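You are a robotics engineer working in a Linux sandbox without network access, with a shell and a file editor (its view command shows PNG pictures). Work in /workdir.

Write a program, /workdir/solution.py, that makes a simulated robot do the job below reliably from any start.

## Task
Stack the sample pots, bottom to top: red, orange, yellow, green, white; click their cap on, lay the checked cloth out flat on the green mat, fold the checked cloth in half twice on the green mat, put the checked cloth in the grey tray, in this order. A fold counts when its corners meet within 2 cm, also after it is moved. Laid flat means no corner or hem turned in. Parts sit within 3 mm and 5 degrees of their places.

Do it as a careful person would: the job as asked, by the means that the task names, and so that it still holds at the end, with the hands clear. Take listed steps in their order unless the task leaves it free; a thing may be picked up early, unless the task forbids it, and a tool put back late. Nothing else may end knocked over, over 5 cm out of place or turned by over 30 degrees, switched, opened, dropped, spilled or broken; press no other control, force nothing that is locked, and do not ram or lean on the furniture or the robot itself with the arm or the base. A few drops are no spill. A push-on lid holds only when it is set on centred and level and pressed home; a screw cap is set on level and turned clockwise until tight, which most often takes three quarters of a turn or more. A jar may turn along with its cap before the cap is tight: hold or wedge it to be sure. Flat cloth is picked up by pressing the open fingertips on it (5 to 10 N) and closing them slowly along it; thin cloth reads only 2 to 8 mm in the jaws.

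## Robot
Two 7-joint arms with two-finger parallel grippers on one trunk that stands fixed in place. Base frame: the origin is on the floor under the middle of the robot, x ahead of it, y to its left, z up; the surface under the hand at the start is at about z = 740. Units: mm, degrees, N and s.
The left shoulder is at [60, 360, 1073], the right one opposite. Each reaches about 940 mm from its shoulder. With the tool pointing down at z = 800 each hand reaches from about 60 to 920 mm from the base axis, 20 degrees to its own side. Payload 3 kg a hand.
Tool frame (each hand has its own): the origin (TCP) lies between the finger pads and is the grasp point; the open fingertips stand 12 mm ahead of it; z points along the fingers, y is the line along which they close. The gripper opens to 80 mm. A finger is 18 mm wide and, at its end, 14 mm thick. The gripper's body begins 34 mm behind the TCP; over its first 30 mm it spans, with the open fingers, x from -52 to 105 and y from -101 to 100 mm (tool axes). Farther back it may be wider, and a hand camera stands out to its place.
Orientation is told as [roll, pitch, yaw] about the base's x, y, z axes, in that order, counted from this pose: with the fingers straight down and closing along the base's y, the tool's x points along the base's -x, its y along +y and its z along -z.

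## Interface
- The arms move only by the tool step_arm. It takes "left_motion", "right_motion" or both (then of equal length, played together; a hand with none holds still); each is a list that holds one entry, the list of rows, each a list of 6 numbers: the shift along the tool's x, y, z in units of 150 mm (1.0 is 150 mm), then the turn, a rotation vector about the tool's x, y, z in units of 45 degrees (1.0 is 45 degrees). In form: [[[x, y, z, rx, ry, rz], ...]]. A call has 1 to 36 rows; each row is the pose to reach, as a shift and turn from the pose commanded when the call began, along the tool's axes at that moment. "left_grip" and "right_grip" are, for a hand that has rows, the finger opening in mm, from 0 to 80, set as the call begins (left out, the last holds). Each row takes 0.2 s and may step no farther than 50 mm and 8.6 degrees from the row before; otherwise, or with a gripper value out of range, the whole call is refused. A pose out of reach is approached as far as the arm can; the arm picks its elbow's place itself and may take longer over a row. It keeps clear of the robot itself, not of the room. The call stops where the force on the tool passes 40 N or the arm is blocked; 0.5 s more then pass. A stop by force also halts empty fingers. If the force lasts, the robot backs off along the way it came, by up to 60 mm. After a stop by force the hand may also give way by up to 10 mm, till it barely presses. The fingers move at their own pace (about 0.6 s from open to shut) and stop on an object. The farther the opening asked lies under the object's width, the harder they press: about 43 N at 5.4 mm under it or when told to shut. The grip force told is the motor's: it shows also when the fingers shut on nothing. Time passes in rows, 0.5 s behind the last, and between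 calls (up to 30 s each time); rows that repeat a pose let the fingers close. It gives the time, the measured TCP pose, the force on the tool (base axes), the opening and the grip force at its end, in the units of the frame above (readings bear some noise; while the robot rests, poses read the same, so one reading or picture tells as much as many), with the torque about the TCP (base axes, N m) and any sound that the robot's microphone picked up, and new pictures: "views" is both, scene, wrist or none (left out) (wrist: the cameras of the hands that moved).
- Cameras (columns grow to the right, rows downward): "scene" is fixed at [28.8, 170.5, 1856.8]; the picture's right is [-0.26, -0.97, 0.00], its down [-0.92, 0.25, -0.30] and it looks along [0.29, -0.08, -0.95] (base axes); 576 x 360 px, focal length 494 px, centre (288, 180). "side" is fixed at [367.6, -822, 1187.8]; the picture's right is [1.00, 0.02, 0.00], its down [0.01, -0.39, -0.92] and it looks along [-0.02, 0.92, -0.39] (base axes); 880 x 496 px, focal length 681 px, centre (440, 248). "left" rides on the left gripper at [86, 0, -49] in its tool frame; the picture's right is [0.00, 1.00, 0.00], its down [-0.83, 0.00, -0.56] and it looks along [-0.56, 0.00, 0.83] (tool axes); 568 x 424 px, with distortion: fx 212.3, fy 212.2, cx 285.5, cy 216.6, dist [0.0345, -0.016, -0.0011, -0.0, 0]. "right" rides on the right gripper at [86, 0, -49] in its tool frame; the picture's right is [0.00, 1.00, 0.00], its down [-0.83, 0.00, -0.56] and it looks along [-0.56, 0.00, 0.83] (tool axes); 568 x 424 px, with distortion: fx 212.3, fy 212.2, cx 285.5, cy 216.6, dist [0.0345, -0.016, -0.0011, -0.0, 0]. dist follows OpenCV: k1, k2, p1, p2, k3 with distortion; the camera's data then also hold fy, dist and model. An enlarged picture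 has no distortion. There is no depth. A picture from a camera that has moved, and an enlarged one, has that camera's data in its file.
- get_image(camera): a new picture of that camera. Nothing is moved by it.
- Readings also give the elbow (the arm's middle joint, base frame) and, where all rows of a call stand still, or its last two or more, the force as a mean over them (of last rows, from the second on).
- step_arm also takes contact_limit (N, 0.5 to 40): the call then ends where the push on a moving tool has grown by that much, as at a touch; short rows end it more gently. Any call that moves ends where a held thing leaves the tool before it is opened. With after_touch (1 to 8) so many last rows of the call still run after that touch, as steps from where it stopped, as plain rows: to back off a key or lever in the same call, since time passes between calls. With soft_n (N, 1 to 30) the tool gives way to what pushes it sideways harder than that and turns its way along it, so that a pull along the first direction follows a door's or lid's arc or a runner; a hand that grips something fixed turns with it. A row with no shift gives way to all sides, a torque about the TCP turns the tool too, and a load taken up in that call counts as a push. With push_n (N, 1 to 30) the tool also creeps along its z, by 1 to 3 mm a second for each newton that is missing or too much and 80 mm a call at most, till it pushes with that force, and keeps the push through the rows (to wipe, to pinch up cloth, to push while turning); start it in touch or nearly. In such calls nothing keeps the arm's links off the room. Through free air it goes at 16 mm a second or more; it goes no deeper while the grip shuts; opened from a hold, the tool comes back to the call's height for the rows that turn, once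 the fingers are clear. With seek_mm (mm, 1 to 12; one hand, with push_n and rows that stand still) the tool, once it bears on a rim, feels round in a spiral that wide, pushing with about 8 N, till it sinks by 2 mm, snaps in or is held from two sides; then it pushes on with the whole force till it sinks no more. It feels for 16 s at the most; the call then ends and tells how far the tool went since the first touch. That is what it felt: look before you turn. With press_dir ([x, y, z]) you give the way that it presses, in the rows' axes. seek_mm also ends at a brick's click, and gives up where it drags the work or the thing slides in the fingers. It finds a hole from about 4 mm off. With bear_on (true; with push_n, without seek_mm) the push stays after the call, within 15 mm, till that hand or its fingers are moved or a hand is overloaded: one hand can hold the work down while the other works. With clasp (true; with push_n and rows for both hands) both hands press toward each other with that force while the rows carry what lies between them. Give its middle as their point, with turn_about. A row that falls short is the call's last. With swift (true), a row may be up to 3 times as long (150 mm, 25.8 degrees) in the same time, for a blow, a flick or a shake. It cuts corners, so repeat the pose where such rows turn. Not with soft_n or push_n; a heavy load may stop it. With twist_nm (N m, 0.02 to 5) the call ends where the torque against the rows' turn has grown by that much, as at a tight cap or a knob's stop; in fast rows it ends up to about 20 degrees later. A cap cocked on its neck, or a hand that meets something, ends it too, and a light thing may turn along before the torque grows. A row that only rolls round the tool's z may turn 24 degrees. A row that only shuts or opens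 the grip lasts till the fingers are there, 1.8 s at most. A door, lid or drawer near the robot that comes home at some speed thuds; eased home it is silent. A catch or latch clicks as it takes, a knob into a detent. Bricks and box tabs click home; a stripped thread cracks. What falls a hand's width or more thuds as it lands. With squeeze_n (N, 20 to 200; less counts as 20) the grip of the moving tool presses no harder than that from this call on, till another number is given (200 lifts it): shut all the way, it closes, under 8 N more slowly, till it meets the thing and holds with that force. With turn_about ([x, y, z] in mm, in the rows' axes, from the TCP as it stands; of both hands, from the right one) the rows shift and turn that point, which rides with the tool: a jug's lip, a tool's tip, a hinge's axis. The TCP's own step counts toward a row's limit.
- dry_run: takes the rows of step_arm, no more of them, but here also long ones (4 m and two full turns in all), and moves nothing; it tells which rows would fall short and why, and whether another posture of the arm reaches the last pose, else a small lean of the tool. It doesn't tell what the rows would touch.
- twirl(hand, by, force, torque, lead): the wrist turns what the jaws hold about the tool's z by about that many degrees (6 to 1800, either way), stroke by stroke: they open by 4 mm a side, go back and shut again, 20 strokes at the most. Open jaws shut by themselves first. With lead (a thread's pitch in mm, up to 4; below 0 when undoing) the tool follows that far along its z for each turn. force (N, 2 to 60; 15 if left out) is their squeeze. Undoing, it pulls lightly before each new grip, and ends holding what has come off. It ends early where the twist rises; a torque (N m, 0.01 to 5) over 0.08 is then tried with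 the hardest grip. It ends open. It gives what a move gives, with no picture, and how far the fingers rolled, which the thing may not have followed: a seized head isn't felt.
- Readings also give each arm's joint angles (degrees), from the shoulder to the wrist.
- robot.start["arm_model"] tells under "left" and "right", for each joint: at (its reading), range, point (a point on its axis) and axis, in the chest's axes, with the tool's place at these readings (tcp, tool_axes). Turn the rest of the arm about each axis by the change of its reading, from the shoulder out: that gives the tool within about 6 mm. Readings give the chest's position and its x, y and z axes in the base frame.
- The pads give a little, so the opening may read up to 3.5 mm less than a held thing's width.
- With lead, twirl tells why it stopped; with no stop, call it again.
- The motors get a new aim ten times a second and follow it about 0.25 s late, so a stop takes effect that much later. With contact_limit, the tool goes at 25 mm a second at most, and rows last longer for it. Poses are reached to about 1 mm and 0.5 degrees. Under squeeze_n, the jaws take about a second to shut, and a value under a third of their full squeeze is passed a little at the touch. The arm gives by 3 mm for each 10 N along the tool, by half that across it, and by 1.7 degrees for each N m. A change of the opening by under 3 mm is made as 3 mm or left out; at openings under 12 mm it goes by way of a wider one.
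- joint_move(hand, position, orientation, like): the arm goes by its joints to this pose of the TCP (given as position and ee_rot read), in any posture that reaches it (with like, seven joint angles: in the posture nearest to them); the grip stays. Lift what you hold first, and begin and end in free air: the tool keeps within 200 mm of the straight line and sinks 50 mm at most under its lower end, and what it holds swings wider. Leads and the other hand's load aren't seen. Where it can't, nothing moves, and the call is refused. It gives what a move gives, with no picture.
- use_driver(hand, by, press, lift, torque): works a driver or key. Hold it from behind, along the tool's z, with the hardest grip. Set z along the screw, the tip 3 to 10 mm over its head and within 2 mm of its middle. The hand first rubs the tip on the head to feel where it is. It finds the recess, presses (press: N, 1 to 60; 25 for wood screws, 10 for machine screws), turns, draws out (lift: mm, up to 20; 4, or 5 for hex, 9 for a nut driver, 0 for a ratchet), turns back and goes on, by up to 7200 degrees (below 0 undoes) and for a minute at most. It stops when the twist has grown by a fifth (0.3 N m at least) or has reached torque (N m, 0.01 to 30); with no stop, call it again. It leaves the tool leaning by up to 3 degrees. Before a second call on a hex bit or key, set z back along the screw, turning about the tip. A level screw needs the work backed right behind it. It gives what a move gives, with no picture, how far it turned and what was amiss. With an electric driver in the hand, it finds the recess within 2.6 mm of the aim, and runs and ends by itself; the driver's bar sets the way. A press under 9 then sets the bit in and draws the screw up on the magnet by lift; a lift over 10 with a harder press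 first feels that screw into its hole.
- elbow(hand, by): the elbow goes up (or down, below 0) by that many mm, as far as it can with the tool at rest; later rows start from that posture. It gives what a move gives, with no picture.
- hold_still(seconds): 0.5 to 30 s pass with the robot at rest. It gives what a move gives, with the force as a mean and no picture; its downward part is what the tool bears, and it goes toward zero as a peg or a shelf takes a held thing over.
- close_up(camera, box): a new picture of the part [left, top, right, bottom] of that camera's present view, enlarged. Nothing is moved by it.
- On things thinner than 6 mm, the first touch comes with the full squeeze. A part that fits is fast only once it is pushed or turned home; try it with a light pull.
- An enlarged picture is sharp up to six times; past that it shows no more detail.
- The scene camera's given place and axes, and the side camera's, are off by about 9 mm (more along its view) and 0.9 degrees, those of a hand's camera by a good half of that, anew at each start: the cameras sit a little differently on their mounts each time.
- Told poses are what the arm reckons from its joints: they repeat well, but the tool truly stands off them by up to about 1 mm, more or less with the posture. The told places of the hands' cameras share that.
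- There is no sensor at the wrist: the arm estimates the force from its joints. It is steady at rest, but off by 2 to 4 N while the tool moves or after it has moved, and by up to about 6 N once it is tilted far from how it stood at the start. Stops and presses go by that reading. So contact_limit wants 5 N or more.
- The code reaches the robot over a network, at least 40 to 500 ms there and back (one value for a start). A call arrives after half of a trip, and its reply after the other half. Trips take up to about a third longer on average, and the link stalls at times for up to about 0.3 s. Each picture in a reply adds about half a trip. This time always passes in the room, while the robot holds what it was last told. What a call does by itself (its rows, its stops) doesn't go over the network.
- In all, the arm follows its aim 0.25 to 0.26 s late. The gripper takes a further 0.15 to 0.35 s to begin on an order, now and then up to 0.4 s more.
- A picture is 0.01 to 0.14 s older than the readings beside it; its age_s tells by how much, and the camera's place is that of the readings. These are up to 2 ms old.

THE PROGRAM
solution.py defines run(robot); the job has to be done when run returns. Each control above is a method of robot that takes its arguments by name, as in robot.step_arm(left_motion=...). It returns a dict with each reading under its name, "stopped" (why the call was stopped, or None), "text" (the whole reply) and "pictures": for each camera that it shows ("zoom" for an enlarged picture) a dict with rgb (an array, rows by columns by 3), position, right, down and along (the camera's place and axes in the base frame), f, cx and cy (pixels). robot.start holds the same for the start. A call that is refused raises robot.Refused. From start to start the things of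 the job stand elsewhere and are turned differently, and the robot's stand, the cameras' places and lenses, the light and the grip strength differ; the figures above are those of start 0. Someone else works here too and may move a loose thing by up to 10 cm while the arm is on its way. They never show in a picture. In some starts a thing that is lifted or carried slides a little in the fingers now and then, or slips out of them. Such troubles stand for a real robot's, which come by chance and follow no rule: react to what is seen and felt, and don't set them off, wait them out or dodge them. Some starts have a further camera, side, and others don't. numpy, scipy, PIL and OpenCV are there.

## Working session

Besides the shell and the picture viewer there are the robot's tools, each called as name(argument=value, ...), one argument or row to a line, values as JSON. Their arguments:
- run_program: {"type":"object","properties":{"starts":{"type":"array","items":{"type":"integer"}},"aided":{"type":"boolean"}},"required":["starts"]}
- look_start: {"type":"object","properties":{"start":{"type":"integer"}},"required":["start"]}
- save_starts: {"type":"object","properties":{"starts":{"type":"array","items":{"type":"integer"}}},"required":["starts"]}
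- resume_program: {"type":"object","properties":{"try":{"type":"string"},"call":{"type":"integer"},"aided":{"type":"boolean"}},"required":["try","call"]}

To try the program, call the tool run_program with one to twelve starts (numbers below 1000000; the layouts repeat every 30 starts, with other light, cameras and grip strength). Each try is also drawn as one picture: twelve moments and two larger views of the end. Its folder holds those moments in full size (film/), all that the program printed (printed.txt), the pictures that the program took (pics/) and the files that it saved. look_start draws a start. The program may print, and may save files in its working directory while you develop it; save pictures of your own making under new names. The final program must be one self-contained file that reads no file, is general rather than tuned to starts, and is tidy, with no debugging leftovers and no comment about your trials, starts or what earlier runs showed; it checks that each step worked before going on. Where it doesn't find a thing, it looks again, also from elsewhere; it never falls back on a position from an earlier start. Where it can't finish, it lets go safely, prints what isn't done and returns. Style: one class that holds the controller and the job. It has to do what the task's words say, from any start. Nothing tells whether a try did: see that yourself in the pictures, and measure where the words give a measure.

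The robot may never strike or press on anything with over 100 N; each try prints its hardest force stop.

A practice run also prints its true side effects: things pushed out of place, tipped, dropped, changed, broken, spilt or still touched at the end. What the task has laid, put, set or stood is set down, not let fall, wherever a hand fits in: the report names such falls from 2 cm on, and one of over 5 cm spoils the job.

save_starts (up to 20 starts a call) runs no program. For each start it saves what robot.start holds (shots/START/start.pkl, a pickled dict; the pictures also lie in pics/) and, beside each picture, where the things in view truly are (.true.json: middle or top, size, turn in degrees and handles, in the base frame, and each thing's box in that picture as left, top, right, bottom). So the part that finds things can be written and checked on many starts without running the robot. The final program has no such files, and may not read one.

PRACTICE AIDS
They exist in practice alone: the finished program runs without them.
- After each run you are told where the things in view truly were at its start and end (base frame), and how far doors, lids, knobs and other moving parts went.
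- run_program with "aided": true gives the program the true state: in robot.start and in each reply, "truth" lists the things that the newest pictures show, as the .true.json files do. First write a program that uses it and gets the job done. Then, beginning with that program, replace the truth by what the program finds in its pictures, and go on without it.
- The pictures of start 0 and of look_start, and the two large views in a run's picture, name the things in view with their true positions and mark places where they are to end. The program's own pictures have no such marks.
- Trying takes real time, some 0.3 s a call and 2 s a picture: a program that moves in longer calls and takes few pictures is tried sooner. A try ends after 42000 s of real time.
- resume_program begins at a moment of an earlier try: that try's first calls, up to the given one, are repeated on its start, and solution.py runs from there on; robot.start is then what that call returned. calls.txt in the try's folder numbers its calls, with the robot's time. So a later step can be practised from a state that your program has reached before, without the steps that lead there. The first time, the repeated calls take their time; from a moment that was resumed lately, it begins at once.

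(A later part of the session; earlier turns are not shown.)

View /workdir/pics/m.png

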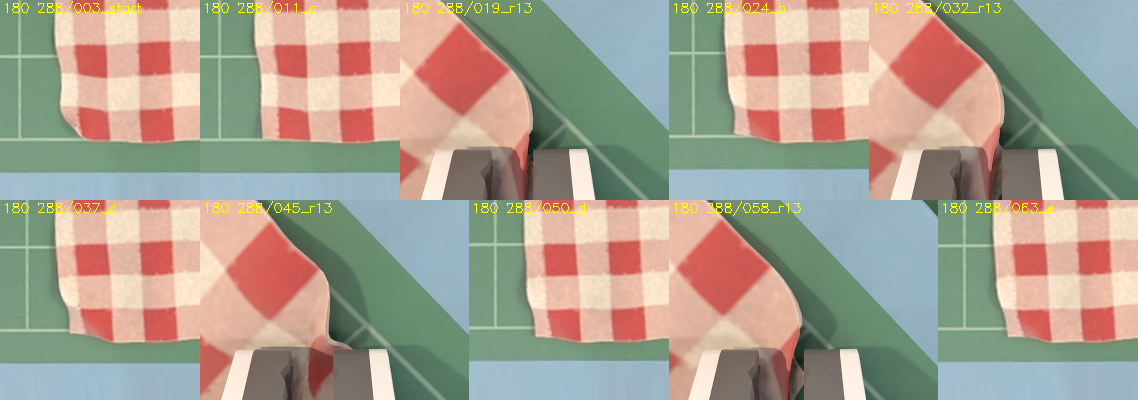

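```bash
cd /workdir && wc -l src/*.py && cat src/a_head.py src/b_cam.py src/d_cloth.py
```

```text
  117 src/a_head.py
  175 src/b_cam.py
   80 src/c_pots.py
  181 src/d_cloth.py
  139 src/e_core.py
  190 src/f_pots.py
  362 src/g_spread.py
  222 src/h_fold.py
    4 src/z_run.py
 1470 total
"""Stacks and caps the sample pots, then spreads the checked cloth, folds it twice and puts it in the tray.

Everything is found with the hand cameras, whose mounts are first calibrated on the grid of the mat.
Lengths are in mm, angles in degrees, and places in the base frame.
"""
from contextlib import suppress
from itertools import permutations

import cv2
import numpy as np
from scipy import ndimage, optimize
from scipy.spatial import cKDTree
from scipy.spatial.transform import Rotation

HANDS = ("left", "right")
SIDE = {"left": 1, "right": -1}
X, Y, Z = np.eye(3)
SHOULDER = {hand: 60 * X + 360 * SIDE[hand] * Y for hand in HANDS}
WRIST = 207.0           # how far the wrist is behind the TCP
ELBOW_IN = (-75, -25, 85, 120, 25, 90, 0)   # the right arm's joints for reaching in close to its shoulder
SWIFT = 148.0           # the length of a row in a fling
FINGER_LINE = 0.24      # the fingers hide what lies lower than this in a hand picture (tangent of the angle)

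TABLE, TABLE_EDGE = 740.0, 235.0
MAT = np.array([440.0, 570.0])
MAT_GRID = 50.0
TRAY = np.array([229.0, 259.0])
TRAY_RIM, TRAY_FLOOR = 30.0, 4.0

# The parts of the stack from the bottom up, with their looks as looks_of tells them.
PARTS = {"red": (1.0, 0.0, 0), "orange": (0.45, -0.5, 0), "yellow": (0.1, -0.75, 0), "green": (-0.15, -0.75, 0),
         "white": (0.08, -0.1, 0), "cap": (0.0, 0.0, 1)}
POT_RADIUS, POT_HEIGHT, CAP_HEIGHT, NESTING = 26.0, 40.0, 17.0, 6.0

LONG, SHORT, CHECK_PERIOD = 412.0, 352.0, 40.0
# The least and the greatest length and width that the cloth shows when it is roughly spread, and after each good fold.
SPREAD = (388, 328), (436, 376)
FOLDED = ((398, 338), (428, 368)), ((202, 342), (222, 370)), ((200, 170), (220, 193))
BITE = 30.0             # how much of a corner the jaws take
TWO_LAYERS = 3.1        # the widest opening of jaws that hold a ridge of single cloth
WIDEST = np.hypot(LONG, SHORT) - 2 * BITE
GAP = 8.0               # how far outside an edge the outer finger comes down for a pinch
PAT = 4.5               # the height at which the fingertips flatten cloth without bearing on the mat
# How the hands take the cloth: the yaw that each prefers, counted from the straight way out of its shoulder, and its pitch.
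CASTING = {"left": (69, 25), "right": (-69, 15)}
LAYING = {"left": (69, 0), "right": (40, 0)}
# The way of a hand that casts hanging cloth out behind it: along the mat and above it, in lengths of the cloth.
CAST = ((0.59, 0.93), (0.41, 0.92), (0.22, 0.92), (0.04, 0.92), (0.22, 0.83), (1.0, 0.02))
STEPS = 300             # how often the cloth is looked at and handled before the job is given up


class Setback(Exception):
    """A step did not work, but may be tried again."""


class GiveUp(Exception):
    """The job cannot be finished."""


# Geometry

def at(point, height):
    return np.array([point[0], point[1], height], float)


def unit(vector):
    return vector / np.linalg.norm(vector)


def apart(first, second):
    """The distance between points, seen from above."""
    return np.linalg.norm((first - second)[..., :2], axis=-1)


def heading(angle):
    return np.cos(np.radians(angle)) * X + np.sin(np.radians(angle)) * Y


def bearing(vector):
    return np.degrees(np.arctan2(vector[1], vector[0]))


def nearest_turn(angle, wanted, period):
    return wanted + (angle - wanted + period / 2) % period - period / 2


def turn(rotation_vector):
    return Rotation.from_rotvec(rotation_vector, degrees=True).as_matrix()


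def turn_between(first, second):
    return Rotation.from_matrix(first.T @ second).as_rotvec(degrees=True)


def tool(yaw=0.0, pitch=0.0, roll=0.0):
    """The tool's axes; a positive pitch leans the hand so that its camera rises."""
    return Rotation.from_euler("xyz", [roll, pitch, yaw], degrees=True).as_matrix() @ np.diag([-1.0, 1.0, -1.0])


def pointed(axes, towards, angle):
    """These axes, leaned so that the fingers point a little towards a level direction."""
    return turn(np.cross(-Z, towards) * angle) @ axes


def jaws_along(hand, point, direction, hold):
    """The axes within a hand's range at which its jaws close best along a level direction, and how far they are off."""
    straight, (preferred, pitch) = bearing(point - SHOULDER[hand]), hold[hand]
    yaw = nearest_turn(bearing(direction) + 90, straight + preferred, 180)
    skew = np.clip(yaw, straight - 120, straight + 120) - yaw
    return tool(yaw + skew, max(pitch, np.interp(apart(point, SHOULDER[hand]), [250, 350], [28, 0]))), skew


def tcp_over(point, axes):
    """Where the TCP is when the lowest edges of the fingertips are at this point."""
    return point - 12 * axes[:, 2] + 9 * axes[:, 0] * np.clip(10 * axes[2, 0], -1, 1)


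# Pictures

def axes_of(picture):
    return np.array([picture["right"], picture["down"], picture["along"]], float).T


def lens_of(picture):
    matrix = np.array([[picture["f"], 0, picture["cx"] - 0.5],
                       [0, picture.get("fy", picture["f"]), picture["cy"] - 0.5],
                       [0, 0, 1.0]])
    return matrix, np.asarray(picture.get("dist", np.zeros(5)), float)


def remounted(picture, mount):
    """The picture with its camera shifted and turned by the six numbers of a mount's error."""
    axes = axes_of(picture)
    right, down, along = (axes @ turn(mount[3:])).T
    return dict(picture, position=picture["position"] + axes @ mount[:3], right=right, down=down, along=along)


def project(picture, points):
    """The pixels of these points, and which of them are in free view."""
    local = (np.asarray(points, float) - picture["position"]) @ axes_of(picture)
    depth = np.maximum(local[..., 2], 1.0)
    x, y = local[..., 0] / depth, local[..., 1] / depth
    matrix, (k1, k2, p1, p2, k3) = lens_of(picture)
    r2 = np.minimum(x * x + y * y, 3.0)
    radial = 1 + r2 * (k1 + r2 * (k2 + r2 * k3))
    u = matrix[0, 0] * (x * radial + 2 * p1 * x * y + p2 * (r2 + 2 * x * x)) + matrix[0, 2]
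    v = matrix[1, 1] * (y * radial + 2 * p2 * x * y + p1 * (r2 + 2 * y * y)) + matrix[1, 2]
    rows, cols = picture["rgb"].shape[:2]
    seen = (local[..., 2] > 1) & (u >= 0) & (u <= cols - 1) & (v >= 0) & (v <= rows - 1) & (y < FINGER_LINE)
    return np.stack([u, v], -1), seen


def colours_at(picture, points):
    """The colours that the picture shows at a two-dimensional array of points, and which are in free view."""
    pixels, seen = project(picture, points)
    return cv2.remap(picture["rgb"], pixels.astype(np.float32), None, cv2.INTER_LINEAR,
                     borderMode=cv2.BORDER_REPLICATE), seen


def local_rays(picture, pixels):
    flat = cv2.undistortPoints(np.asarray(pixels, float).reshape(-1, 1, 2), *lens_of(picture))[:, 0]
    return np.c_[flat, np.ones(len(flat))]


def on_plane(picture, rays, height):
    ways = rays @ axes_of(picture).T
    return (picture["position"] + ways * ((height - picture["position"][2]) / np.minimum(ways[:, 2:], -1e-3)))[:, :2]


def level_grid(middle, reach, cell=1.0):
    """Points on a level plane round a middle; rows run along x and columns along y."""
    x, y = np.meshgrid(*(np.arange(-r, r + cell / 2, cell) for r in reach), indexing="ij")
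    return middle + x[..., None] * X + y[..., None] * Y


def tints(rgb, blur=1.0):
    """How red and how blue each pixel is against its green, whatever its brightness."""
    light = np.log(cv2.GaussianBlur(rgb.astype(np.float32), (0, 0), blur) + 6)
    return light[..., 0] - light[..., 1], light[..., 2] - light[..., 1]


def disc(radius):
    return cv2.getStructuringElement(cv2.MORPH_ELLIPSE, (2 * radius + 1,) * 2)


def peak(values):
    return np.unravel_index(np.argmax(values), values.shape)


def correlate(values, pattern):
    return cv2.filter2D(values.astype(np.float32), -1, pattern.astype(np.float32), borderType=cv2.BORDER_CONSTANT)


def edge_field(rgb, blur, faint):
    """Edge strength from 0 to 1 at each pixel, as a complex number whose angle is twice that of the edge's normal."""
    light = cv2.GaussianBlur(np.log(rgb.astype(np.float32) + 12), (0, 0), blur)
    light -= 0.5 * light.mean(2, keepdims=True)
    slope = np.gradient(light, axis=1) + 1j * np.gradient(light, axis=0)
    return (slope ** 2).sum(2) / ((np.abs(slope) ** 2).sum(2) + faint ** 2)


def match_edges(field, outline):
    """For each place, the share of an outline, given like an edge field, that is found there."""
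    return (correlate(field.real, outline.real) + correlate(field.imag, outline.imag)) / np.abs(outline).sum()


# Mat and tray

def mat_coloured(rgb):
    red, blue = tints(rgb, 2.0)
    return (red < -0.12) & (blue < -0.06)


def outside(points, middle, angle, size):
    """How far points lie outside a level rectangle, seen from above; negative within it."""
    return (np.abs((points - middle) @ turn(angle * Z))[..., :2] - size / 2).max(-1)


def find_mat(picture):
    """The middle of the green rectangle that has no green round about, or None."""
    grid = level_grid(at(picture["position"], TABLE), MAT, 3)
    rgb, seen = colours_at(picture, grid)
    distance = outside(level_grid(0 * Z, (360, 360), 3), 0 * Z, 0, MAT)
    pattern = -distance * np.exp(-(distance / 16) ** 2)
    match = correlate(np.where(mat_coloured(rgb), 1, -1) * seen, pattern) / np.abs(pattern).sum()
    return grid[peak(match)] if match.max() > 0.5 else None


def find_tray(picture, middle):
    """The middle, turn and size of the rectangle of edges that is the tray's rim, or None."""
    grid = level_grid(middle + TRAY_RIM * Z, (270, 290), 2)
    rgb, seen = colours_at(picture, grid)
    field = edge_field(rgb, 0.7, 0.03) * seen
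    best, clearest = None, 0.52
    for angle in range(-30, 31):
        distance = outside(level_grid(0 * Z, (180, 180), 2), 0 * Z, angle, TRAY)
        normal = np.gradient(distance, axis=1) + 1j * np.gradient(distance, axis=0)
        match = match_edges(field, np.exp(2j * np.angle(normal) - (distance / 2) ** 2))
        if match.max() > clearest:
            best, clearest = (grid[peak(match)], angle, TRAY), match.max()
    return best


def grid_lines(picture, mat):
    """Rays to points on the thin pale lines of the mat, and the base axis that each line runs across."""
    grey = np.log(picture["rgb"].astype(np.float32).sum(2) + 20)
    d = {order: ndimage.gaussian_filter(grey, 1.3, order=order) for order in ((0, 1), (1, 0), (0, 2), (2, 0), (1, 1))}
    angle = 0.5 * np.arctan2(-2 * d[1, 1], d[2, 0] - d[0, 2])
    nx, ny = np.cos(angle), np.sin(angle)
    curve = d[0, 2] * nx * nx + 2 * d[1, 1] * nx * ny + d[2, 0] * ny * ny
    shift = -(d[0, 1] * nx + d[1, 0] * ny) / np.minimum(curve, -1e-6)
    inside = cv2.erode(mat_coloured(picture["rgb"]).astype(np.uint8), disc(4)) > 0
    v, u = np.nonzero(inside & (curve < -0.022) & (np.abs(shift) < 0.55))
    if not len(v):
        return np.zeros((0, 3)), np.zeros(0, int)
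    normals = np.c_[nx[v, u], ny[v, u]]
    pixels = np.c_[u, v] + normals * shift[v, u][:, None]
    rays = local_rays(picture, pixels)
    places = on_plane(picture, rays, TABLE)
    ways = np.abs(on_plane(picture, local_rays(picture, pixels + normals[:, ::-1] * [1, -1]), TABLE) - places)
    steep = np.linalg.norm(places - picture["position"][:2], axis=1) < 1.3 * (picture["position"][2] - TABLE)
    on_mat = (np.abs(places - mat[:2]) < MAT / 2 - 15).all(1)
    good = np.nonzero(on_mat & steep & (ways.min(1) < 0.2 * ways.max(1)))[0]
    good = good[::max(1, len(good) // 500)]
    return rays[good], ways[good].argmin(1)


def fit_mounts(views, mat):
    """The mount errors that bring the grid lines of all (hand, picture) views together, and the worst misfit."""
    lines = [(HANDS.index(hand), picture, *grid_lines(picture, mat)) for hand, picture in views]
    if min(len(rays) for _, _, rays, _ in lines) < 60:
        return None, np.inf

    def misfits(values):
        pitch = MAT_GRID + values[15]
        for index, picture, rays, across in lines:
            places = on_plane(remounted(picture, values[6 * index:6 * index + 6]), rays, TABLE + values[16])
            places = (places - mat[:2]) @ turn(values[14] * Z)[:2, :2] - values[12:14]
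            yield (places[np.arange(len(across)), across] + pitch / 2) % pitch - pitch / 2

    def residuals(values):
        return np.concatenate([*misfits(values), values[:12] * np.tile([0.1, 0.1, 0.1, 1, 1, 1], 2)])

    values = np.zeros(17)
    phases = np.exp(2j * np.pi * residuals(values)[:-12] / MAT_GRID)
    across = np.concatenate([line[3] for line in lines])
    values[12:14] = [np.angle(phases[across == axis].sum()) * MAT_GRID / (2 * np.pi) for axis in (0, 1)]
    for scale in (5, 0.7):
        values = optimize.least_squares(residuals, values, loss="cauchy", f_scale=scale).x
    return dict(zip(HANDS, values[:12].reshape(2, 6))), max(np.median(np.abs(m)) for m in misfits(values))


# The cloth, as the points of the table that it covers, one to the square mm

def cloth_coloured(picture, grid):
    """Which points of a grid of mm are near a red check and as red as a white one; the pink checks tell the light."""
    rgb, seen = colours_at(picture, grid)
    red, blue = tints(rgb)
    checked = (cv2.dilate((seen & (red > 0.6) & (blue > -0.6)).astype(np.uint8), disc(30)) > 0) & seen & (blue > -0.6)
    pale = red[checked & (0 < red) & (red < 0.6)]
    return checked & (red > np.percentile(pale, 65) - 0.37) if len(pale) else checked


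def find_cloth(picture, mat):
    """The largest patch of cloth colour, or None."""
    grid = level_grid(mat + 2 * Z, (330, 400))
    patches = ndimage.label(cv2.morphologyEx(cloth_coloured(picture, grid).astype(np.uint8), cv2.MORPH_OPEN, disc(2)))[0]
    sizes = np.bincount(patches.ravel(), minlength=2)[1:]
    return grid[ndimage.binary_fill_holes(patches == 1 + sizes.argmax())] if sizes.max() > 8000 else None


def dyed_part(picture, cloth, angle):
    """The checks that are redder than their neighbours along the nearest edge; others may look like a grey ground."""
    offsets = level_grid(0 * Z, (260, 260))
    grid = cloth.mean(0) + offsets @ turn(angle * Z).T
    red = tints(colours_at(picture, grid)[0], 1.5)[0]
    beside = [np.maximum(np.roll(red, 20, axis), np.roll(red, -20, axis)) for axis in (0, 1)]
    dyed = red > 0.09 + np.where(np.abs(offsets) @ (Y - X) > (LONG - SHORT) / 4, *beside)
    within = cKDTree(cloth).query(grid, distance_upper_bound=1)[0] < 1
    return grid[cv2.morphologyEx((dyed & within).astype(np.uint8), cv2.MORPH_OPEN, disc(2)) > 0]


def tip_of(cloth, direction):
    """The tip of the cloth that points farthest in this direction, and the way from it into the cloth."""
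    tip = cloth[np.argmax(cloth @ direction)]
    return tip, unit(cloth[np.linalg.norm(cloth - tip, axis=1) < 40].mean(0) - tip)


def clean_corners(picture, cloth):
    """The cloth's tips as (point, inward, score); a corner that lies open, with checks square to its hems, scores 1."""
    steps = np.arange(3, 59, 2.0)
    along, across = np.meshgrid(steps, steps)
    waves = [wave(2 * np.pi * way.ravel() / CHECK_PERIOD) for way in (along, across) for wave in (np.sin, np.cos)]
    checks = np.linalg.qr(np.transpose(waves - np.mean(waves, axis=1, keepdims=True)))[0]
    found = []
    for direction in range(0, 360, 15):
        tip, inward = tip_of(cloth, heading(direction))
        quarters = np.sum(np.linalg.norm(cloth - tip, axis=1) < 50) / (np.pi / 4 * 50 ** 2)
        for angle in bearing(inward) + np.arange(-8, 9, 4):
            square = tip + along[..., None] * heading(angle - 45) + across[..., None] * heading(angle + 45)
            red = tints(colours_at(picture, square)[0])[0].ravel()
            fit = np.sum((red @ checks) ** 2) / (red.var() * len(red) + 1e-6)
            found.append((tip, heading(angle), fit - 0.5 * abs(quarters - 1.08)))
    found.sort(key=lambda corner: -corner[2])
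    return [corner for index, corner in enumerate(found)
            if all(np.linalg.norm(corner[0] - other[0]) > 30 for other in found[:index])]


def hem_line(cloth, outward):
    """The straight line along the cloth's outermost stretches on this side, as a normal and its product with them."""
    along = np.cross(Z, outward)
    slots = np.round(cloth @ along / 10).astype(int)
    labels = np.unique(slots)
    labels = labels[len(labels) // 10:len(labels) - len(labels) // 10]
    places, reaches = 10.0 * labels, ndimage.maximum(cloth @ outward, slots - slots.min(), labels - slots.min())
    weights = np.ones(len(places))
    for _ in range(6):
        slope, offset = np.polyfit(places, reaches, 1, w=weights)
        weights = 1 / (1 + np.maximum(slope * places + offset - reaches, 0))
    return (outward - slope * along)[:2], offset


def corners_of(cloth):
    """Where the sides of cloth that lies about square to the table meet, by the signs of x and y from its middle."""
    angle = nearest_turn(cv2.minAreaRect(cloth[:, :2].astype(np.float32))[2], 0, 90)
    ends = {x: hem_line(cloth, x * heading(angle)) for x in (1, -1)}
    sides = {y: hem_line(cloth, y * heading(angle + 90)) for y in (1, -1)}
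    return {(x, y): at(np.linalg.lstsq(*zip(ends[x], sides[y]), rcond=None)[0], TABLE) for x in ends for y in sides}


def lie_of(cloth):
    """The middle of the cloth's outline, and its turn."""
    corners = corners_of(cloth)
    return np.mean([*corners.values()], axis=0), bearing(sum(y * corner for (_, y), corner in corners.items())) - 90


def sides_of(cloth):
    """The lengths of the far and the left side, and those of the near and the right side."""
    corners = corners_of(cloth)
    return np.array([[apart(corners[s, 1], corners[s, -1]), apart(corners[1, s], corners[-1, s])] for s in (1, -1)])


def measures(cloth, least, most, filled=0.955):
    """Whether the cloth fills an outline that lies across the table and has sides within these limits."""
    sides = sides_of(cloth)
    return ((least < sides) & (sides < most)).all() and len(cloth) > filled * sides.mean(0).prod()


def dents_of(cloth):
    """Where a corner or hem falls short of the cloth's straight outline, as (depth, point, outward), deepest first."""
    corners = corners_of(cloth)
    rim = [(corner, unit(x * X + y * Y)) for (x, y), corner in corners.items()]
    for sign in (1, -1):
        rim += [(point, sign * X) for point in np.linspace(corners[sign, -1], corners[sign, 1], 28)[2:-2]]
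        rim += [(point, sign * Y) for point in np.linspace(corners[-1, sign], corners[1, sign], 24)[2:-2]]
    depths = cKDTree(cloth[:, :2]).query([point[:2] for point, _ in rim])[0]
    dents = []
    for index in np.argsort(-depths):
        if all(apart(rim[index][0], point) > 45 for _, point, _ in dents):
            dents.append((depths[index], *rim[index]))
    return dents


def lies_flat(cloth, slack):
    return measures(cloth, *FOLDED[0]) and len(cloth) > 0.975 * LONG * SHORT and dents_of(cloth)[0][0] < slack


def corner_frame(cloth, x, y):
    """The corner with these signs, and the ways from it along its two sides."""
    corners = corners_of(cloth)
    return corners[x, y], np.array([unit(corners[-x, y] - corners[x, y]), unit(corners[x, -y] - corners[x, y])])


def check_phases(picture, corner, sides, start=25, periods=2):
    """Where the red stripes lie along the two sides that run from a corner, as the angles of complex numbers."""
    steps = start + np.arange(periods * CHECK_PERIOD)
    red = tints(colours_at(picture, corner + steps[:, None, None] * sides[0] + steps[:, None] * sides[1])[0])[0]
    return np.array([red.mean(1), red.mean(0)]) @ np.exp(2j * np.pi * steps / CHECK_PERIOD)


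def stripe_phase(picture, middle, along):
    """Where the red stripes lie round this point along a level direction, as the angle of a complex number."""
    steps = np.arange(CHECK_PERIOD) - CHECK_PERIOD / 2
    patch = middle + steps[:, None, None] * along + np.arange(-4, 5)[:, None] * np.cross(Z, along)
    return tints(colours_at(picture, patch)[0])[0].mean(1) @ np.exp(2j * np.pi * steps / CHECK_PERIOD)


def stripe_border(picture, middle, along):
    """The nearest point on a border between stripes along a level direction; the cloth's middle lines are such."""
    return middle + along * check_shift(stripe_phase(picture, middle + 2 * Z, along) ** 2, -1) / 2


def check_shift(phases, reference, about=0):
    """How far the checks are shifted along both sides, taking the shift that is nearest to what is expected."""
    return nearest_turn(np.angle(phases / reference) * CHECK_PERIOD / (2 * np.pi), about, CHECK_PERIOD)


def shortfall(picture, corner, sides, reference):
    """How far the top layer's corner lies from this one, told by the phases that its checks had on the flat cloth."""
    rough = check_shift(check_phases(picture, corner, sides), reference, 12)
    return np.linalg.norm(rough + check_shift(check_phases(picture, corner + rough @ sides, sides, 8, 1), reference))


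def lies_across(cloth):
    """Whether the cloth reaches as far across the table, and as far along it, as if its long hems ran across."""
    depth, width = np.ptp(cloth @ turn(lie_of(cloth)[1] * Z), axis=0)[:2]
    return SHORT - 40 < depth < SHORT + 28 < width < LONG + 40


def far_tips(cloth):
    """The (point, inward) far corners of cloth that lies about square to the table, for both hands."""
    ways = {hand: heading(lie_of(cloth)[1] + 45 * SIDE[hand]) for hand in HANDS}
    return {hand: (cloth[cloth @ way > (cloth @ way).max() - 5].mean(0), -way) for hand, way in ways.items()}


def near_tip(cloth, side):
    """Where the near corner on this side would reach if it lay open, and the way out of the cloth there."""
    corner, sides = corner_frame(cloth, -1, side)
    part = cloth[apart(cloth, corner) < apart(cloth, corner).min() + 70]
    return corner + ((part - corner) @ sides.T).min(0) @ sides, -unit(sides.sum(0))


def far_long_hem(corners):
    """The (point, inward) corners of a long hem that lies open on the cloth's far side, for both hands, or None."""
    for left, right in permutations([corner for corner in corners if corner[2] > 0.45], 2):
        hem = left[0] - right[0]
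        square = bearing(hem) + 90
        skews = nearest_turn(np.array([bearing(left[1]) - 45, bearing(right[1]) + 45]) - square, 0, 360)
        if SHORT + 20 < np.linalg.norm(hem) < LONG + 15 and abs(square - 180) < 25 and np.abs(skews).max() < 32:
            return {"left": left[:2], "right": right[:2]}
    return None
```

```bash
cd /workdir && cat src/e_core.py src/g_spread.py
```

```text
class Job:
    """The controller of both arms and the job that it does."""

    def __init__(self, robot):
        self.robot = robot
        self.state = robot.start
        self.aim = {hand: self.pose(hand) for hand in HANDS}
        self.mount = {hand: np.zeros(6) for hand in HANDS}
        self.mat = self.tray = self.view = None
        self.heard = ""
        self.stack = []
        self.corners = []
        self.misses = []
        self.phases = {}
        self.flings = self.lays = self.smoothings = self.inspections = self.span = self.folds = 0

    # Moving

    def pose(self, hand):
        roll, pitch, yaw = self.state[hand + "_ee_rot"]
        return np.array(self.state[hand + "_position"], float), tool(yaw, pitch, roll)

    def place(self, hand):
        return self.pose(hand)[0]

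    def opening(self, hand):
        return self.state[hand + "_opening"]

    def rows_through(self, ways, step):
        """Evenly spaced poses that take each hand through its waypoints, all hands in step."""
        rows = {hand: [self.aim[hand]] for hand in ways}
        for goals in zip(*ways.values()):
            legs = {hand: (*rows[hand][-1], point - rows[hand][-1][0], turn_between(rows[hand][-1][1], axes))
                    for hand, (point, axes) in zip(ways, goals)}
            count = max(max(np.linalg.norm(shift) / step, np.linalg.norm(spin) / (24 if step == SWIFT else 8))
                        for _, _, shift, spin in legs.values())
            shares = np.linspace(0, 1, max(1, int(np.ceil(count))) + 1)[1:]
            for hand, (point, axes, shift, spin) in legs.items():
                rows[hand] += [(point + share * shift, axes @ turn(share * spin)) for share in shares]
        return {hand: poses[1:] for hand, poses in rows.items()}

    def move(self, ways, step=40.0, grip=None, rest=0, pressing=False, **options):
        """Takes hands to a (point, axes) pose or through a list of them; returns why it stopped early, or None."""
        ways = {hand: way if isinstance(way, list) else [way] for hand, way in ways.items()}
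        rows = self.rows_through({hand: way + way[-1:] * rest for hand, way in ways.items()}, step)
        if grip is not None:
            options.update({hand + "_grip": float(grip) for hand in ways})
        for first in range(0, len(next(iter(rows.values()))), 36):
            for hand in ways:
                origin, frame = self.aim[hand]
                part = rows[hand][first:first + 36]
                options[hand + "_motion"] = [[[*map(float, (point - origin) @ frame / 150),
                                               *map(float, turn_between(frame, axes) / 45)] for point, axes in part]]
                self.aim[hand] = part[-1]
            self.state = self.robot.step_arm(swift=step == SWIFT, **options)
            self.heard += self.state["text"].partition("heard")[2]
            for hand in ways:
                (point, axes), (aimed_point, aimed_axes) = self.pose(hand), self.aim[hand]
                astray = np.linalg.norm(point - aimed_point) > 2 or np.linalg.norm(turn_between(axes, aimed_axes)) > 1
                if self.state["stopped"] or (astray and not pressing):
                    self.aim[hand] = point, axes
            if self.state["stopped"] or "out of reach" in self.state["text"]:
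                break
        return self.state["stopped"]

    def travel(self, ways, **options):
        """A move that nothing should stop."""
        stopped = self.move(ways, **options)
        if stopped:
            raise Setback(stopped)

    def shifted(self, hand, shift):
        return self.aim[hand][0] + shift, self.aim[hand][1]

    def raised(self, hand, height):
        """The pose to which a hand rises; close to its shoulder it has to lean out to do so."""
        point, axes = self.shifted(hand, Z * max(0.0, height - self.aim[hand][0][2]))
        cramped = np.clip(325 - apart(point - WRIST * axes[:, 2], SHOULDER[hand]), 0, 80)
        return point, pointed(axes, unit(at(SHOULDER[hand] - point, 0)), np.degrees(cramped / WRIST))

    def set_grip(self, hands, opening, **options):
        return self.move({hand: self.aim[hand] for hand in hands}, grip=opening, **options)

    def take_posture(self, hand, like):
        """Brings the arm as near to these joint angles as it can be with the hand where it is."""
        with suppress(self.robot.Refused):
            self.state = self.robot.joint_move(hand=hand, position=self.state[hand + "_position"],
                                               orientation=self.state[hand + "_ee_rot"], like=[*map(float, like)])
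            self.aim[hand] = self.pose(hand)

    def untwist(self, hand):
        """Brings the elbow back up if the arm has swung it aside to reach a place near its shoulder."""
        if abs(self.state[hand + "_joint angles"][2]) > 45:
            self.take_posture(hand, (bearing(self.place(hand) - SHOULDER[hand]), 0, 0, 120, 0, 60, 0))

    # Looking

    def picture(self, hand, box=None):
        reply = self.robot.close_up(camera=hand, box=box) if box else self.robot.get_image(camera=hand)
        return remounted(next(iter(reply["pictures"].values())), self.mount[hand])

    def get_bearings(self):
        """Finds the mat and calibrates both hand cameras on its grid."""
        aside = at((500, -330), 1080), tool()
        for y in (300, 450, 150):
            self.travel({"left": (at((580, y), 1130), tool(0, 24)), "right": aside}, grip=80)
            overview = self.picture("left")
            self.mat = find_mat(overview)
            if self.mat is not None:
                break
        else:
            raise GiveUp("the green mat was not found")
        stations = {"left": [(120, 0, 260, tool(0, 30)), (80, 60, 160, tool(70)), (80, 0, 160, tool()),
                             (80, -30, 160, tool(-90))],
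                    "right": [(-20, -220, 240, tool(40, 25)), (-50, -200, 160, tool(120)),
                              (-20, -200, 160, tool(-30))]}
        for shift in (0 * X, 30 * X + 20 * Z):
            views = []
            for hand, poses in stations.items():
                for *offset, axes in poses:
                    self.travel({hand: (self.mat + offset + shift, axes)})
                    views.append((hand, self.picture(hand)))
                self.park(hand)
            mounts, misfit = fit_mounts(views, self.mat)
            if misfit < 0.8:
                self.mount = mounts
                refined = find_mat(remounted(overview, mounts["left"]))
                self.mat = self.mat if refined is None else refined
                return
        raise GiveUp("the hand cameras could not be calibrated")

    def berth(self, hand):
        return self.mat + ([0, 250, 310] if hand == "left" else [-20, -480, 310]), tool()

    def park(self, *hands):
        for hand in hands:
            self.travel({hand: [self.raised(hand, 880), self.berth(hand)]})
            self.untwist(hand)

    # Handling the cloth

    def see_cloth(self, hand, middle):
        """The cloth round this middle, or None; the close view that it is found in is kept."""
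        self.view = self.picture(hand)
        cloth = find_cloth(self.view, middle)
        if cloth is None:
            return None
        pixels = project(self.view, cloth[::20])[0]
        box = np.clip([pixels.min(0) - 12, pixels.max(0) + 12], 0, self.view["rgb"].shape[1::-1])
        self.view = self.picture(hand, [int(edge) for edge in box.ravel()])
        return find_cloth(self.view, middle)

    def overview(self):
        """The cloth on the mat, or None."""
        for station in ([62, 0, 390], [120, -150, 390]):
            self.travel({"left": [self.raised("left", 880), (self.mat + station, tool(0, 24))]})
            self.untwist("left")
            cloth = self.see_cloth("left", self.mat)
            if cloth is not None:
                self.corners = clean_corners(self.view, cloth)
                return cloth
        return None

    def edge_shift(self, hand, edge, inward):
        """The way from where the cloth's edge is expected to where it is seen, along the line that runs inward."""
        grid = at(edge, TABLE + 3) + level_grid(0 * Z, (70, 50)) @ turn(bearing(-inward) * Z).T
        bare = cloth_coloured(self.picture(hand), grid)[40:110, 44:57].mean(1) < 0.5
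        if bare[0] or not bare.any():
            raise Setback("the cloth's edge is not where it was")
        return (30.25 - bare.argmax()) * inward

    def holds_cloth(self, hand):
        return 0.6 < self.opening(hand) < 25 and self.state[hand + "_gripper_force"] > 2

    def grips_weakly(self, hand):
        return self.state[hand + "_gripper_force"] < 12

    def regrip(self, hand):
        self.set_grip([hand], self.opening(hand) + 4, squeeze_n=200, pressing=True)
        self.set_grip([hand], 0, rest=3, pressing=True)

    def hover(self, poses, **options):
        """Brings hands over these poses, clear of the cloth."""
        self.travel({hand: [self.raised(hand, 850), (at(point, 850), axes)] for hand, (point, axes) in poses.items()},
                    **options)
        for hand, (point, axes) in poses.items():
            if apart(self.place(hand), point) > 6 or np.linalg.norm(turn_between(self.pose(hand)[1], axes)) > 6:
                raise Setback(f"the {hand} hand does not reach the cloth")

    def press(self, poses, depth):
        """Lowers the fingertips on to what lies under these poses, and then that much deeper."""
        self.travel({hand: (point + 14 * Z, axes) for hand, (point, axes) in poses.items()}, step=25)
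        pressed = {}
        for hand, (point, axes) in poses.items():
            self.move({hand: (point - 7 * Z, axes)}, step=1.5, contact_limit=5, pressing=True)
            softness = np.interp(apart(point, SHOULDER[hand]), [300, 420, 570, 800], [0.6, 1, 1, 1.4])
            pressed[hand] = at(point, self.place(hand)[2] - depth * softness), axes
        self.move(pressed, step=1.5, pressing=True)
        return pressed

    def gather(self, poses, width, creep=0.0, ajar=None):
        """Presses the open fingertips on the cloth and closes them slowly, easing off if they catch on the mat.

        The poses are (point, axes, inward); for each mm that the jaws close, the hands creep that far inward.
        The hand that is to stay ajar closes only a little.
        """
        pressed, relief = self.press({hand: pose[:2] for hand, pose in poses.items()}, 3), 0
        for opening in [*np.linspace(width, 13, int(width / 5) - 1)[1:], 0]:
            ways = {hand: (point + (width - max(opening, 6)) * creep * poses[hand][2] + relief * Z, axes)
                    for hand, (point, axes) in pressed.items()}
            grips = {hand + "_grip": float(max(opening, width - 14) if hand == ajar else opening) for hand in poses}
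            if "limit" in (self.move(ways, pressing=True, **grips) or ""):
                relief += 3

    def straddle(self, edges, hold, bite, roll):
        """Hovers over (point, inward) edges; returns the poses with one finger on the mat and one a bite inside."""
        poses = {}
        for hand, (edge, inward) in edges.items():
            axes, skew = jaws_along(hand, edge, inward, hold)
            across = turn(skew * Z) @ inward
            axes = pointed(axes, across, roll)
            inner = at(edge, TABLE) + bite * unit(inward + across)
            if outside(inner - across * (bite + GAP + 14), *self.tray) < 10:
                raise Setback("there is no room for a finger beside the tray")
            poses[hand] = tcp_over(inner - across * (bite + GAP) / 2, axes), axes, across
        self.hover({hand: pose[:2] for hand, pose in poses.items()}, grip=bite + GAP, squeeze_n=200)
        return {hand: (point + self.edge_shift(hand, *edges[hand]), *rest) for hand, (point, *rest) in poses.items()}

    def pinch(self, edges, hold, bite=BITE, roll=1.5, creep=0.5):
        """Pinches up the cloth at (point, inward) edges."""
        for bite in bite + np.array([0, 4, 8]):
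            self.gather(self.straddle(edges, hold, bite, roll), bite + GAP, creep)
            self.set_grip(edges, 0, squeeze_n=20, pressing=True)
            for hand in filter(self.grips_weakly, edges):
                self.regrip(hand)
            edges = {hand: edge for hand, edge in edges.items() if not self.holds_cloth(hand)}
            if not edges:
                return
        raise Setback("the cloth could not be pinched up")

    def carry(self, ways, **options):
        """A move of hands that hold the cloth."""
        self.travel(ways, grip=0, **options)
        if not all(self.holds_cloth(hand) for hand in ways):
            raise Setback("the cloth slipped out of a hand")

    def let_go(self, *hands):
        self.set_grip(hands, 40)
        self.move({hand: self.raised(hand, 880) for hand in hands}, grip=40)

    def unroll(self, goals, flap):
        """Sets the held flaps of this length down and strokes them out to their (point, outward) goals."""
        axes = {hand: jaws_along(hand, *goal, LAYING)[0] for hand, goal in goals.items()}

        def through(*stations):
            return {hand: [(tcp_over(point + (along - flap) * outward + height * Z, axes[hand]), axes[hand])
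                           for along, height in stations] for hand, (point, outward) in goals.items()}

        self.carry(through((0, 5)), step=12)
        self.set_grip(goals, 15)
        self.move(through((10, 5), (16, 9), (flap + 7, 9), (flap + 7, PAT)), step=5, grip=15, rest=2)
        self.move(through((flap + 7, 17)))
        self.let_go(*goals)

    def put_down(self):
        """Trails whatever a hand still holds down on to the mat, and lets go."""
        holding = [hand for hand in HANDS if self.holds_cloth(hand) and self.place(hand)[2] > TABLE + 25]
        if holding:
            for hand in HANDS:
                if hand not in holding:
                    self.let_go(hand)
                    self.move({hand: self.berth(hand)})
            axes = {hand: tool() for hand in HANDS}
            ways = self.abreast(260 if len(holding) > 1 else 180, axes, [(390, 300, 0), (560, 45, 0)])
            for _ in range(3):
                if not self.move({hand: [self.raised(hand, 950), *ways[hand]] for hand in holding}, step=30):
                    break
            self.misses += map(self.place, holding)
        self.let_go(*HANDS)

    def smooth(self, hand, point, outward, height):
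        """Strokes a corner or hem outward with the shut fingertips, and pats down the crease that a pinch has left."""
        out = point - SHOULDER[hand]
        axes = tool(nearest_turn(bearing(outward), bearing(out), 90), np.interp(apart(out, 0 * X), [320, 420], [20, 0]))
        start, end = (tcp_over(point - reach * outward, axes) for reach in (60, 16))
        self.hover({hand: (start, axes)}, grip=0)
        self.travel({hand: (start + 20 * Z, axes)}, step=25)
        self.travel({hand: [(spot, axes) for spot in (start + height * Z, end + height * Z, end + PAT * Z)]},
                    step=6, rest=2)
        self.travel({hand: self.raised(hand, 850)})

    def uncurl(self, tip, outward):
        """Bends back a corner that curls up from a pinch, by gathering it into a low ridge and spreading that again."""
        axes = jaws_along("left", tip, outward, {"left": (0, 0)})[0]

        def pose(inset, height):
            return tcp_over(tip - inset * outward + height * Z, axes), axes

        self.hover({"left": pose(100, 0)}, grip=32, squeeze_n=200)
        self.travel({"left": pose(100, 16)}, step=25)
        self.travel({"left": [pose(95, 6), pose(24, 6), pose(24, PAT)]}, step=7)
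        self.move({"left": pose(24, -5)}, step=0.7, contact_limit=5, pressing=True)
        height = self.place("left")[2] - pose(24, 0)[0][2] - np.interp(apart(tip, SHOULDER["left"]), [270, 400], [1, 1.5])
        for opening in (26, 20, 13, 32):
            self.move({"left": pose(40 - opening / 2, height)}, grip=opening, pressing=True)
        self.travel({"left": self.raised("left", 850)})

    def slide(self, start, axes, end, end_axes):
        """Bears lightly on the cloth with the left hand's fingertips, and takes it along over the mat."""
        poses = {"left": (tcp_over(start, axes), axes)}
        self.hover(poses, grip=76)
        height = self.press(poses, 0.7)["left"][0][2]
        self.travel({"left": (at(tcp_over(end, end_axes), height), end_axes)}, step=10, pressing=True)

    def drag(self, cloth, goal):
        """Slides the cloth until it lies square, with its middle at the goal."""
        middle, angle = lie_of(cloth)
        spin, ahead = turn(-angle * Z), 0.2 * sides_of(cloth).min() * unit(goal - middle)
        self.slide(middle + ahead, spin.T @ tool(0, 8), goal + spin @ ahead, tool(0, 8))

    # Spreading the cloth

    @property
    def lane(self):
        """The y of the line along the mat that suits the reach of both arms and leaves room beside the tray."""
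        return np.clip(270, max(self.mat[1] - 62, self.tray[0][1] + TRAY[1] / 2 + LONG / 2 + 52), self.mat[1] + 50)

    def best_corner(self, hand, holder=None):
        """The best of the corners last seen, if possible the one at a long hem's length from the hand that holds on."""
        def rated(corner):
            point, inward, score = corner
            axes, skew = jaws_along(hand, point, inward, CASTING)
            wrist, reach = point - WRIST * axes[:, 2], apart(point, SHOULDER[hand])
            excesses = [0, 310 - reach, (420 - reach) / 7, apart(wrist, SHOULDER[hand]) - 770, abs(skew) / 3,
                        outside(point, self.mat + 30 * X, 0, MAT + [100, -20])]
            if holder:
                excesses.append(240 - apart(point, self.place(holder)))
            if holder == "left":
                arm = self.place("left") - SHOULDER["left"]
                excesses.append(170 + (wrist - SHOULDER["left"]) @ unit(np.cross(Z, arm)))
            return point, inward, score - max(excesses) / 60 - 0.3 * sum(apart(point, miss) < 40 for miss in self.misses)

        def worth(corner):
            point, inward, score = corner
            if not holder:
                return score + point @ heading(110) / 1000
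            off_hem = abs(nearest_turn(bearing(self.place(holder) - point) - bearing(inward), 0, 360)) - 45
            return min(score, 0.55 + score / 10) - abs(apart(point, self.place(holder)) - LONG + 30) / 800 - abs(off_hem) / 150

        return max(map(rated, self.corners), key=worth)

    def pinch_corner(self, hand, corner):
        self.misses.append(corner[0])
        self.pinch({hand: corner[:2]}, CASTING, creep=0)
        self.misses = []

    def cast(self, yaw, length):
        """Lifts the cloth, which hangs down this far from the left hand, and casts it out over the mat."""
        tip, way = self.mat + [-105, -235, 0], heading(53)
        start, *swing = [(tip + length * (along * way + height * Z) + 50 * Z, tool(yaw)) for along, height in CAST]
        self.park("right")
        self.carry({"left": [self.raised("left", 900), (at(start[0], 1295), start[1]), start]}, rest=4)
        self.carry({"left": swing}, step=SWIFT, rest=1)

    def take_second_corner(self):
        """Casts the cloth from the corner in the left hand until another lies open for the right hand."""
        length = np.hypot(LONG, SHORT)
        for yaw, enough in ((20, 0.62), (80, 0.55), (-30, 0.45), (50, 0.0)):
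            self.cast(yaw, length)
            self.travel({"right": (self.mat + [20, -230, 290], tool(0, 15))})
            cloth = self.see_cloth("right", self.mat)
            if cloth is None:
                length = SHORT
                continue
            self.corners = clean_corners(self.view, cloth)
            corner = self.best_corner("right", "left")
            if corner[2] > enough:
                return self.pinch_corner("right", corner)
            if length < SHORT - 20:
                break
            length = np.clip(apart(cloth, self.place("left")).max() + 40, SHORT - 50, np.hypot(LONG, SHORT))
        self.misses = [self.place("left")]
        self.let_go("left")
        raise Setback("no second corner came to lie open")

    def abreast(self, span, axes, stations):
        """Ways for both hands, this far apart across the mat, through (x, height, lean of the fingers) stations.

        An arm is slow when it is stretched out, so the right hand leans over where the lane is far to the left.
        """
        axes = {**axes, "right": pointed(axes["right"], Y, np.degrees(max(0, self.lane - 275) / WRIST))}
        return {hand: [(np.array([x, self.lane + SIDE[hand] * span / 2, TABLE + height]), pointed(axes[hand], X, lean))
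                       for x, height, lean in stations] for hand in HANDS}

    def stretch(self, widest, axes):
        """Lifts the cloth that both hands hold and draws it taut; returns how far apart they then are."""
        span = np.clip(apart(*map(self.place, HANDS)), 290, min(widest, 460)) - 20
        self.carry(self.abreast(span, axes, [(540, 210, 0), (420, 440, 0)]), step=35)
        self.move(self.abreast(widest, axes, [(420, 440, 0)]), step=3, contact_limit=6)
        return apart(*map(self.place, HANDS))

    def fling(self, span, axes, hang, hem):
        """Flings the cloth away from the robot, and draws it back over the mat to near the x of the hem."""
        top = hang + 45
        start, *swing, end = [(hem + along, height, lean) for along, height, lean in (
            (100, top, 0), (190, top, 7), (280, top, 14), (370, top, 20), (280, top - 50, 15), (120, 50, 0), (45, 32, 0))]
        self.carry(self.abreast(span, axes, [start]), rest=3)
        self.carry(self.abreast(span, axes, swing), step=SWIFT, rest=1)
        self.carry(self.abreast(span, axes, [end]), step=20)

    def change_corners(self):
        """Gives the free left hand a corner, so that if possible a long hem is between the hands."""
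        corner = self.best_corner("left", "right")
        if self.span > WIDEST - 10 and apart(corner[0], self.place("right")) < SHORT - 15:
            dropped = min(self.corners, key=lambda other: apart(other[0], self.misses[0]))
            self.let_go("right")
            self.pinch({"left": dropped[:2], "right": corner[:2]}, CASTING, creep=0)
        else:
            self.pinch_corner("left", corner)

    def fling_by_corners(self):
        """Flings the cloth open from two corners; the right hand keeps its hold."""
        if self.holds_cloth("right") and self.flings < 4:
            self.change_corners()
        else:
            self.let_go("right")
            self.park("right")
            self.pinch_corner("left", self.best_corner("left"))
            self.take_second_corner()
            self.flings = 0
        axes = {"left": tool(90, 15), "right": pointed(tool(), Y, 15)}
        self.span = self.stretch(WIDEST, axes)
        hang = np.interp(self.span, [SHORT - 10, SHORT + 10, LONG + 10, LONG + 50], [LONG, SHORT, SHORT, 290])
        self.fling(self.span - 25, axes, hang, 290)
        self.misses = [self.place("left")]
        self.let_go("left")
        self.flings += 2 if LONG - 8 < self.span < WIDEST - 3 else 1

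    def lay_by_hem(self, corners, hem=305):
        """Takes the far corners, flings the cloth out so that it turns over, and lays them down on the near side."""
        self.pinch(corners, LAYING)
        axes = {"left": tool(48, 15), "right": tool(130)}
        span = self.stretch(LONG - 2 ** 0.5 * BITE, axes)
        self.fling(span - 8, axes, SHORT, hem)
        reach = span / 2 + (BITE - 3) / 2 ** 0.5
        self.unroll({hand: (at((hem, self.lane + side * reach), TABLE), unit(side * Y - X)) for hand, side in SIDE.items()},
                    BITE - 3)
        self.park("right")
        self.smoothings, self.inspections, cloth = 0, 2, self.overview()
        if cloth is not None and lies_across(cloth):
            for side in (1, -1):
                self.uncurl(*near_tip(cloth, side))

    def spread(self, cloth):
        """Does the next thing that this cloth needs to come to lie flat."""
        corners, share = far_long_hem(self.corners), len(cloth) / (LONG * SHORT)
        if measures(cloth, *SPREAD) and not self.holds_cloth("right"):
            dents = [dent for dent in dents_of(cloth)[:4] if dent[0] >= 7.5]
            if self.smoothings < 2 and dents and dents[0][0] < 30:
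                self.smoothings += 1
                for _, point, outward in dents:
                    self.smooth("left", point, outward, 9 - 2 * self.smoothings)
                return
            corners, self.lays = far_tips(cloth), 0
        elif corners is None and share > 0.72 and lies_across(cloth):
            corners = far_tips(cloth)
        if corners is None or share < 0.6 or self.lays == 4:
            self.lays = 0
            return self.fling_by_corners()
        self.lays += 1
        self.let_go("right")
        tip = corners["right"][0]
        if outside(tip, *self.tray) < 36 or apart(tip, SHOULDER["right"]) > 795:
            self.park("right")
            self.drag(cloth, lie_of(cloth)[0] + at((635, self.lane - LONG / 2 + 10), tip[2]) - tip)
        else:
            self.lay_by_hem(corners)

    def flatten_corners(self, cloth):
        """Uncurls the corners that stand up, which seem to reach out farther when seen from the other side."""
        middle, angle = lie_of(cloth)
        self.travel({hand: (middle + [45, 215 * side, 325], pointed(tool(0, 15), -side * Y, 15))
                     for hand, side in SIDE.items()})
        seen = {side: self.see_cloth(hand, self.mat) for hand, side in SIDE.items()}
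        self.park("right")
        if any(view is None for view in seen.values()):
            raise Setback("the cloth is not where it was")
        ways = [(turn(angle * Z) @ unit(x * X + y * Y), y) for x, y in corners_of(cloth)]
        curled = [(tip_of(seen[y], way)[0], way) for way, y in ways if (seen[-y] @ way).max() - (seen[y] @ way).max() > 5.5]
        self.inspections = self.inspections - 1 if curled else 0
        for tip, outward in curled:
            self.uncurl(at(tip, TABLE) + 3 * outward, outward)

    def shake_out(self, cloth):
        """Lifts badly folded cloth by its top layer alone, near a free corner, so that it falls open."""
        corner, sides = corner_frame(cloth, 1 if self.folds == 1 else -1, 1)
        self.folds = 0
        self.take_crease({"left": (tcp_over(corner + 70 * sides.sum(0), tool()), tool())}, 50)
        self.cast(20, LONG)
        self.let_go("left")
```

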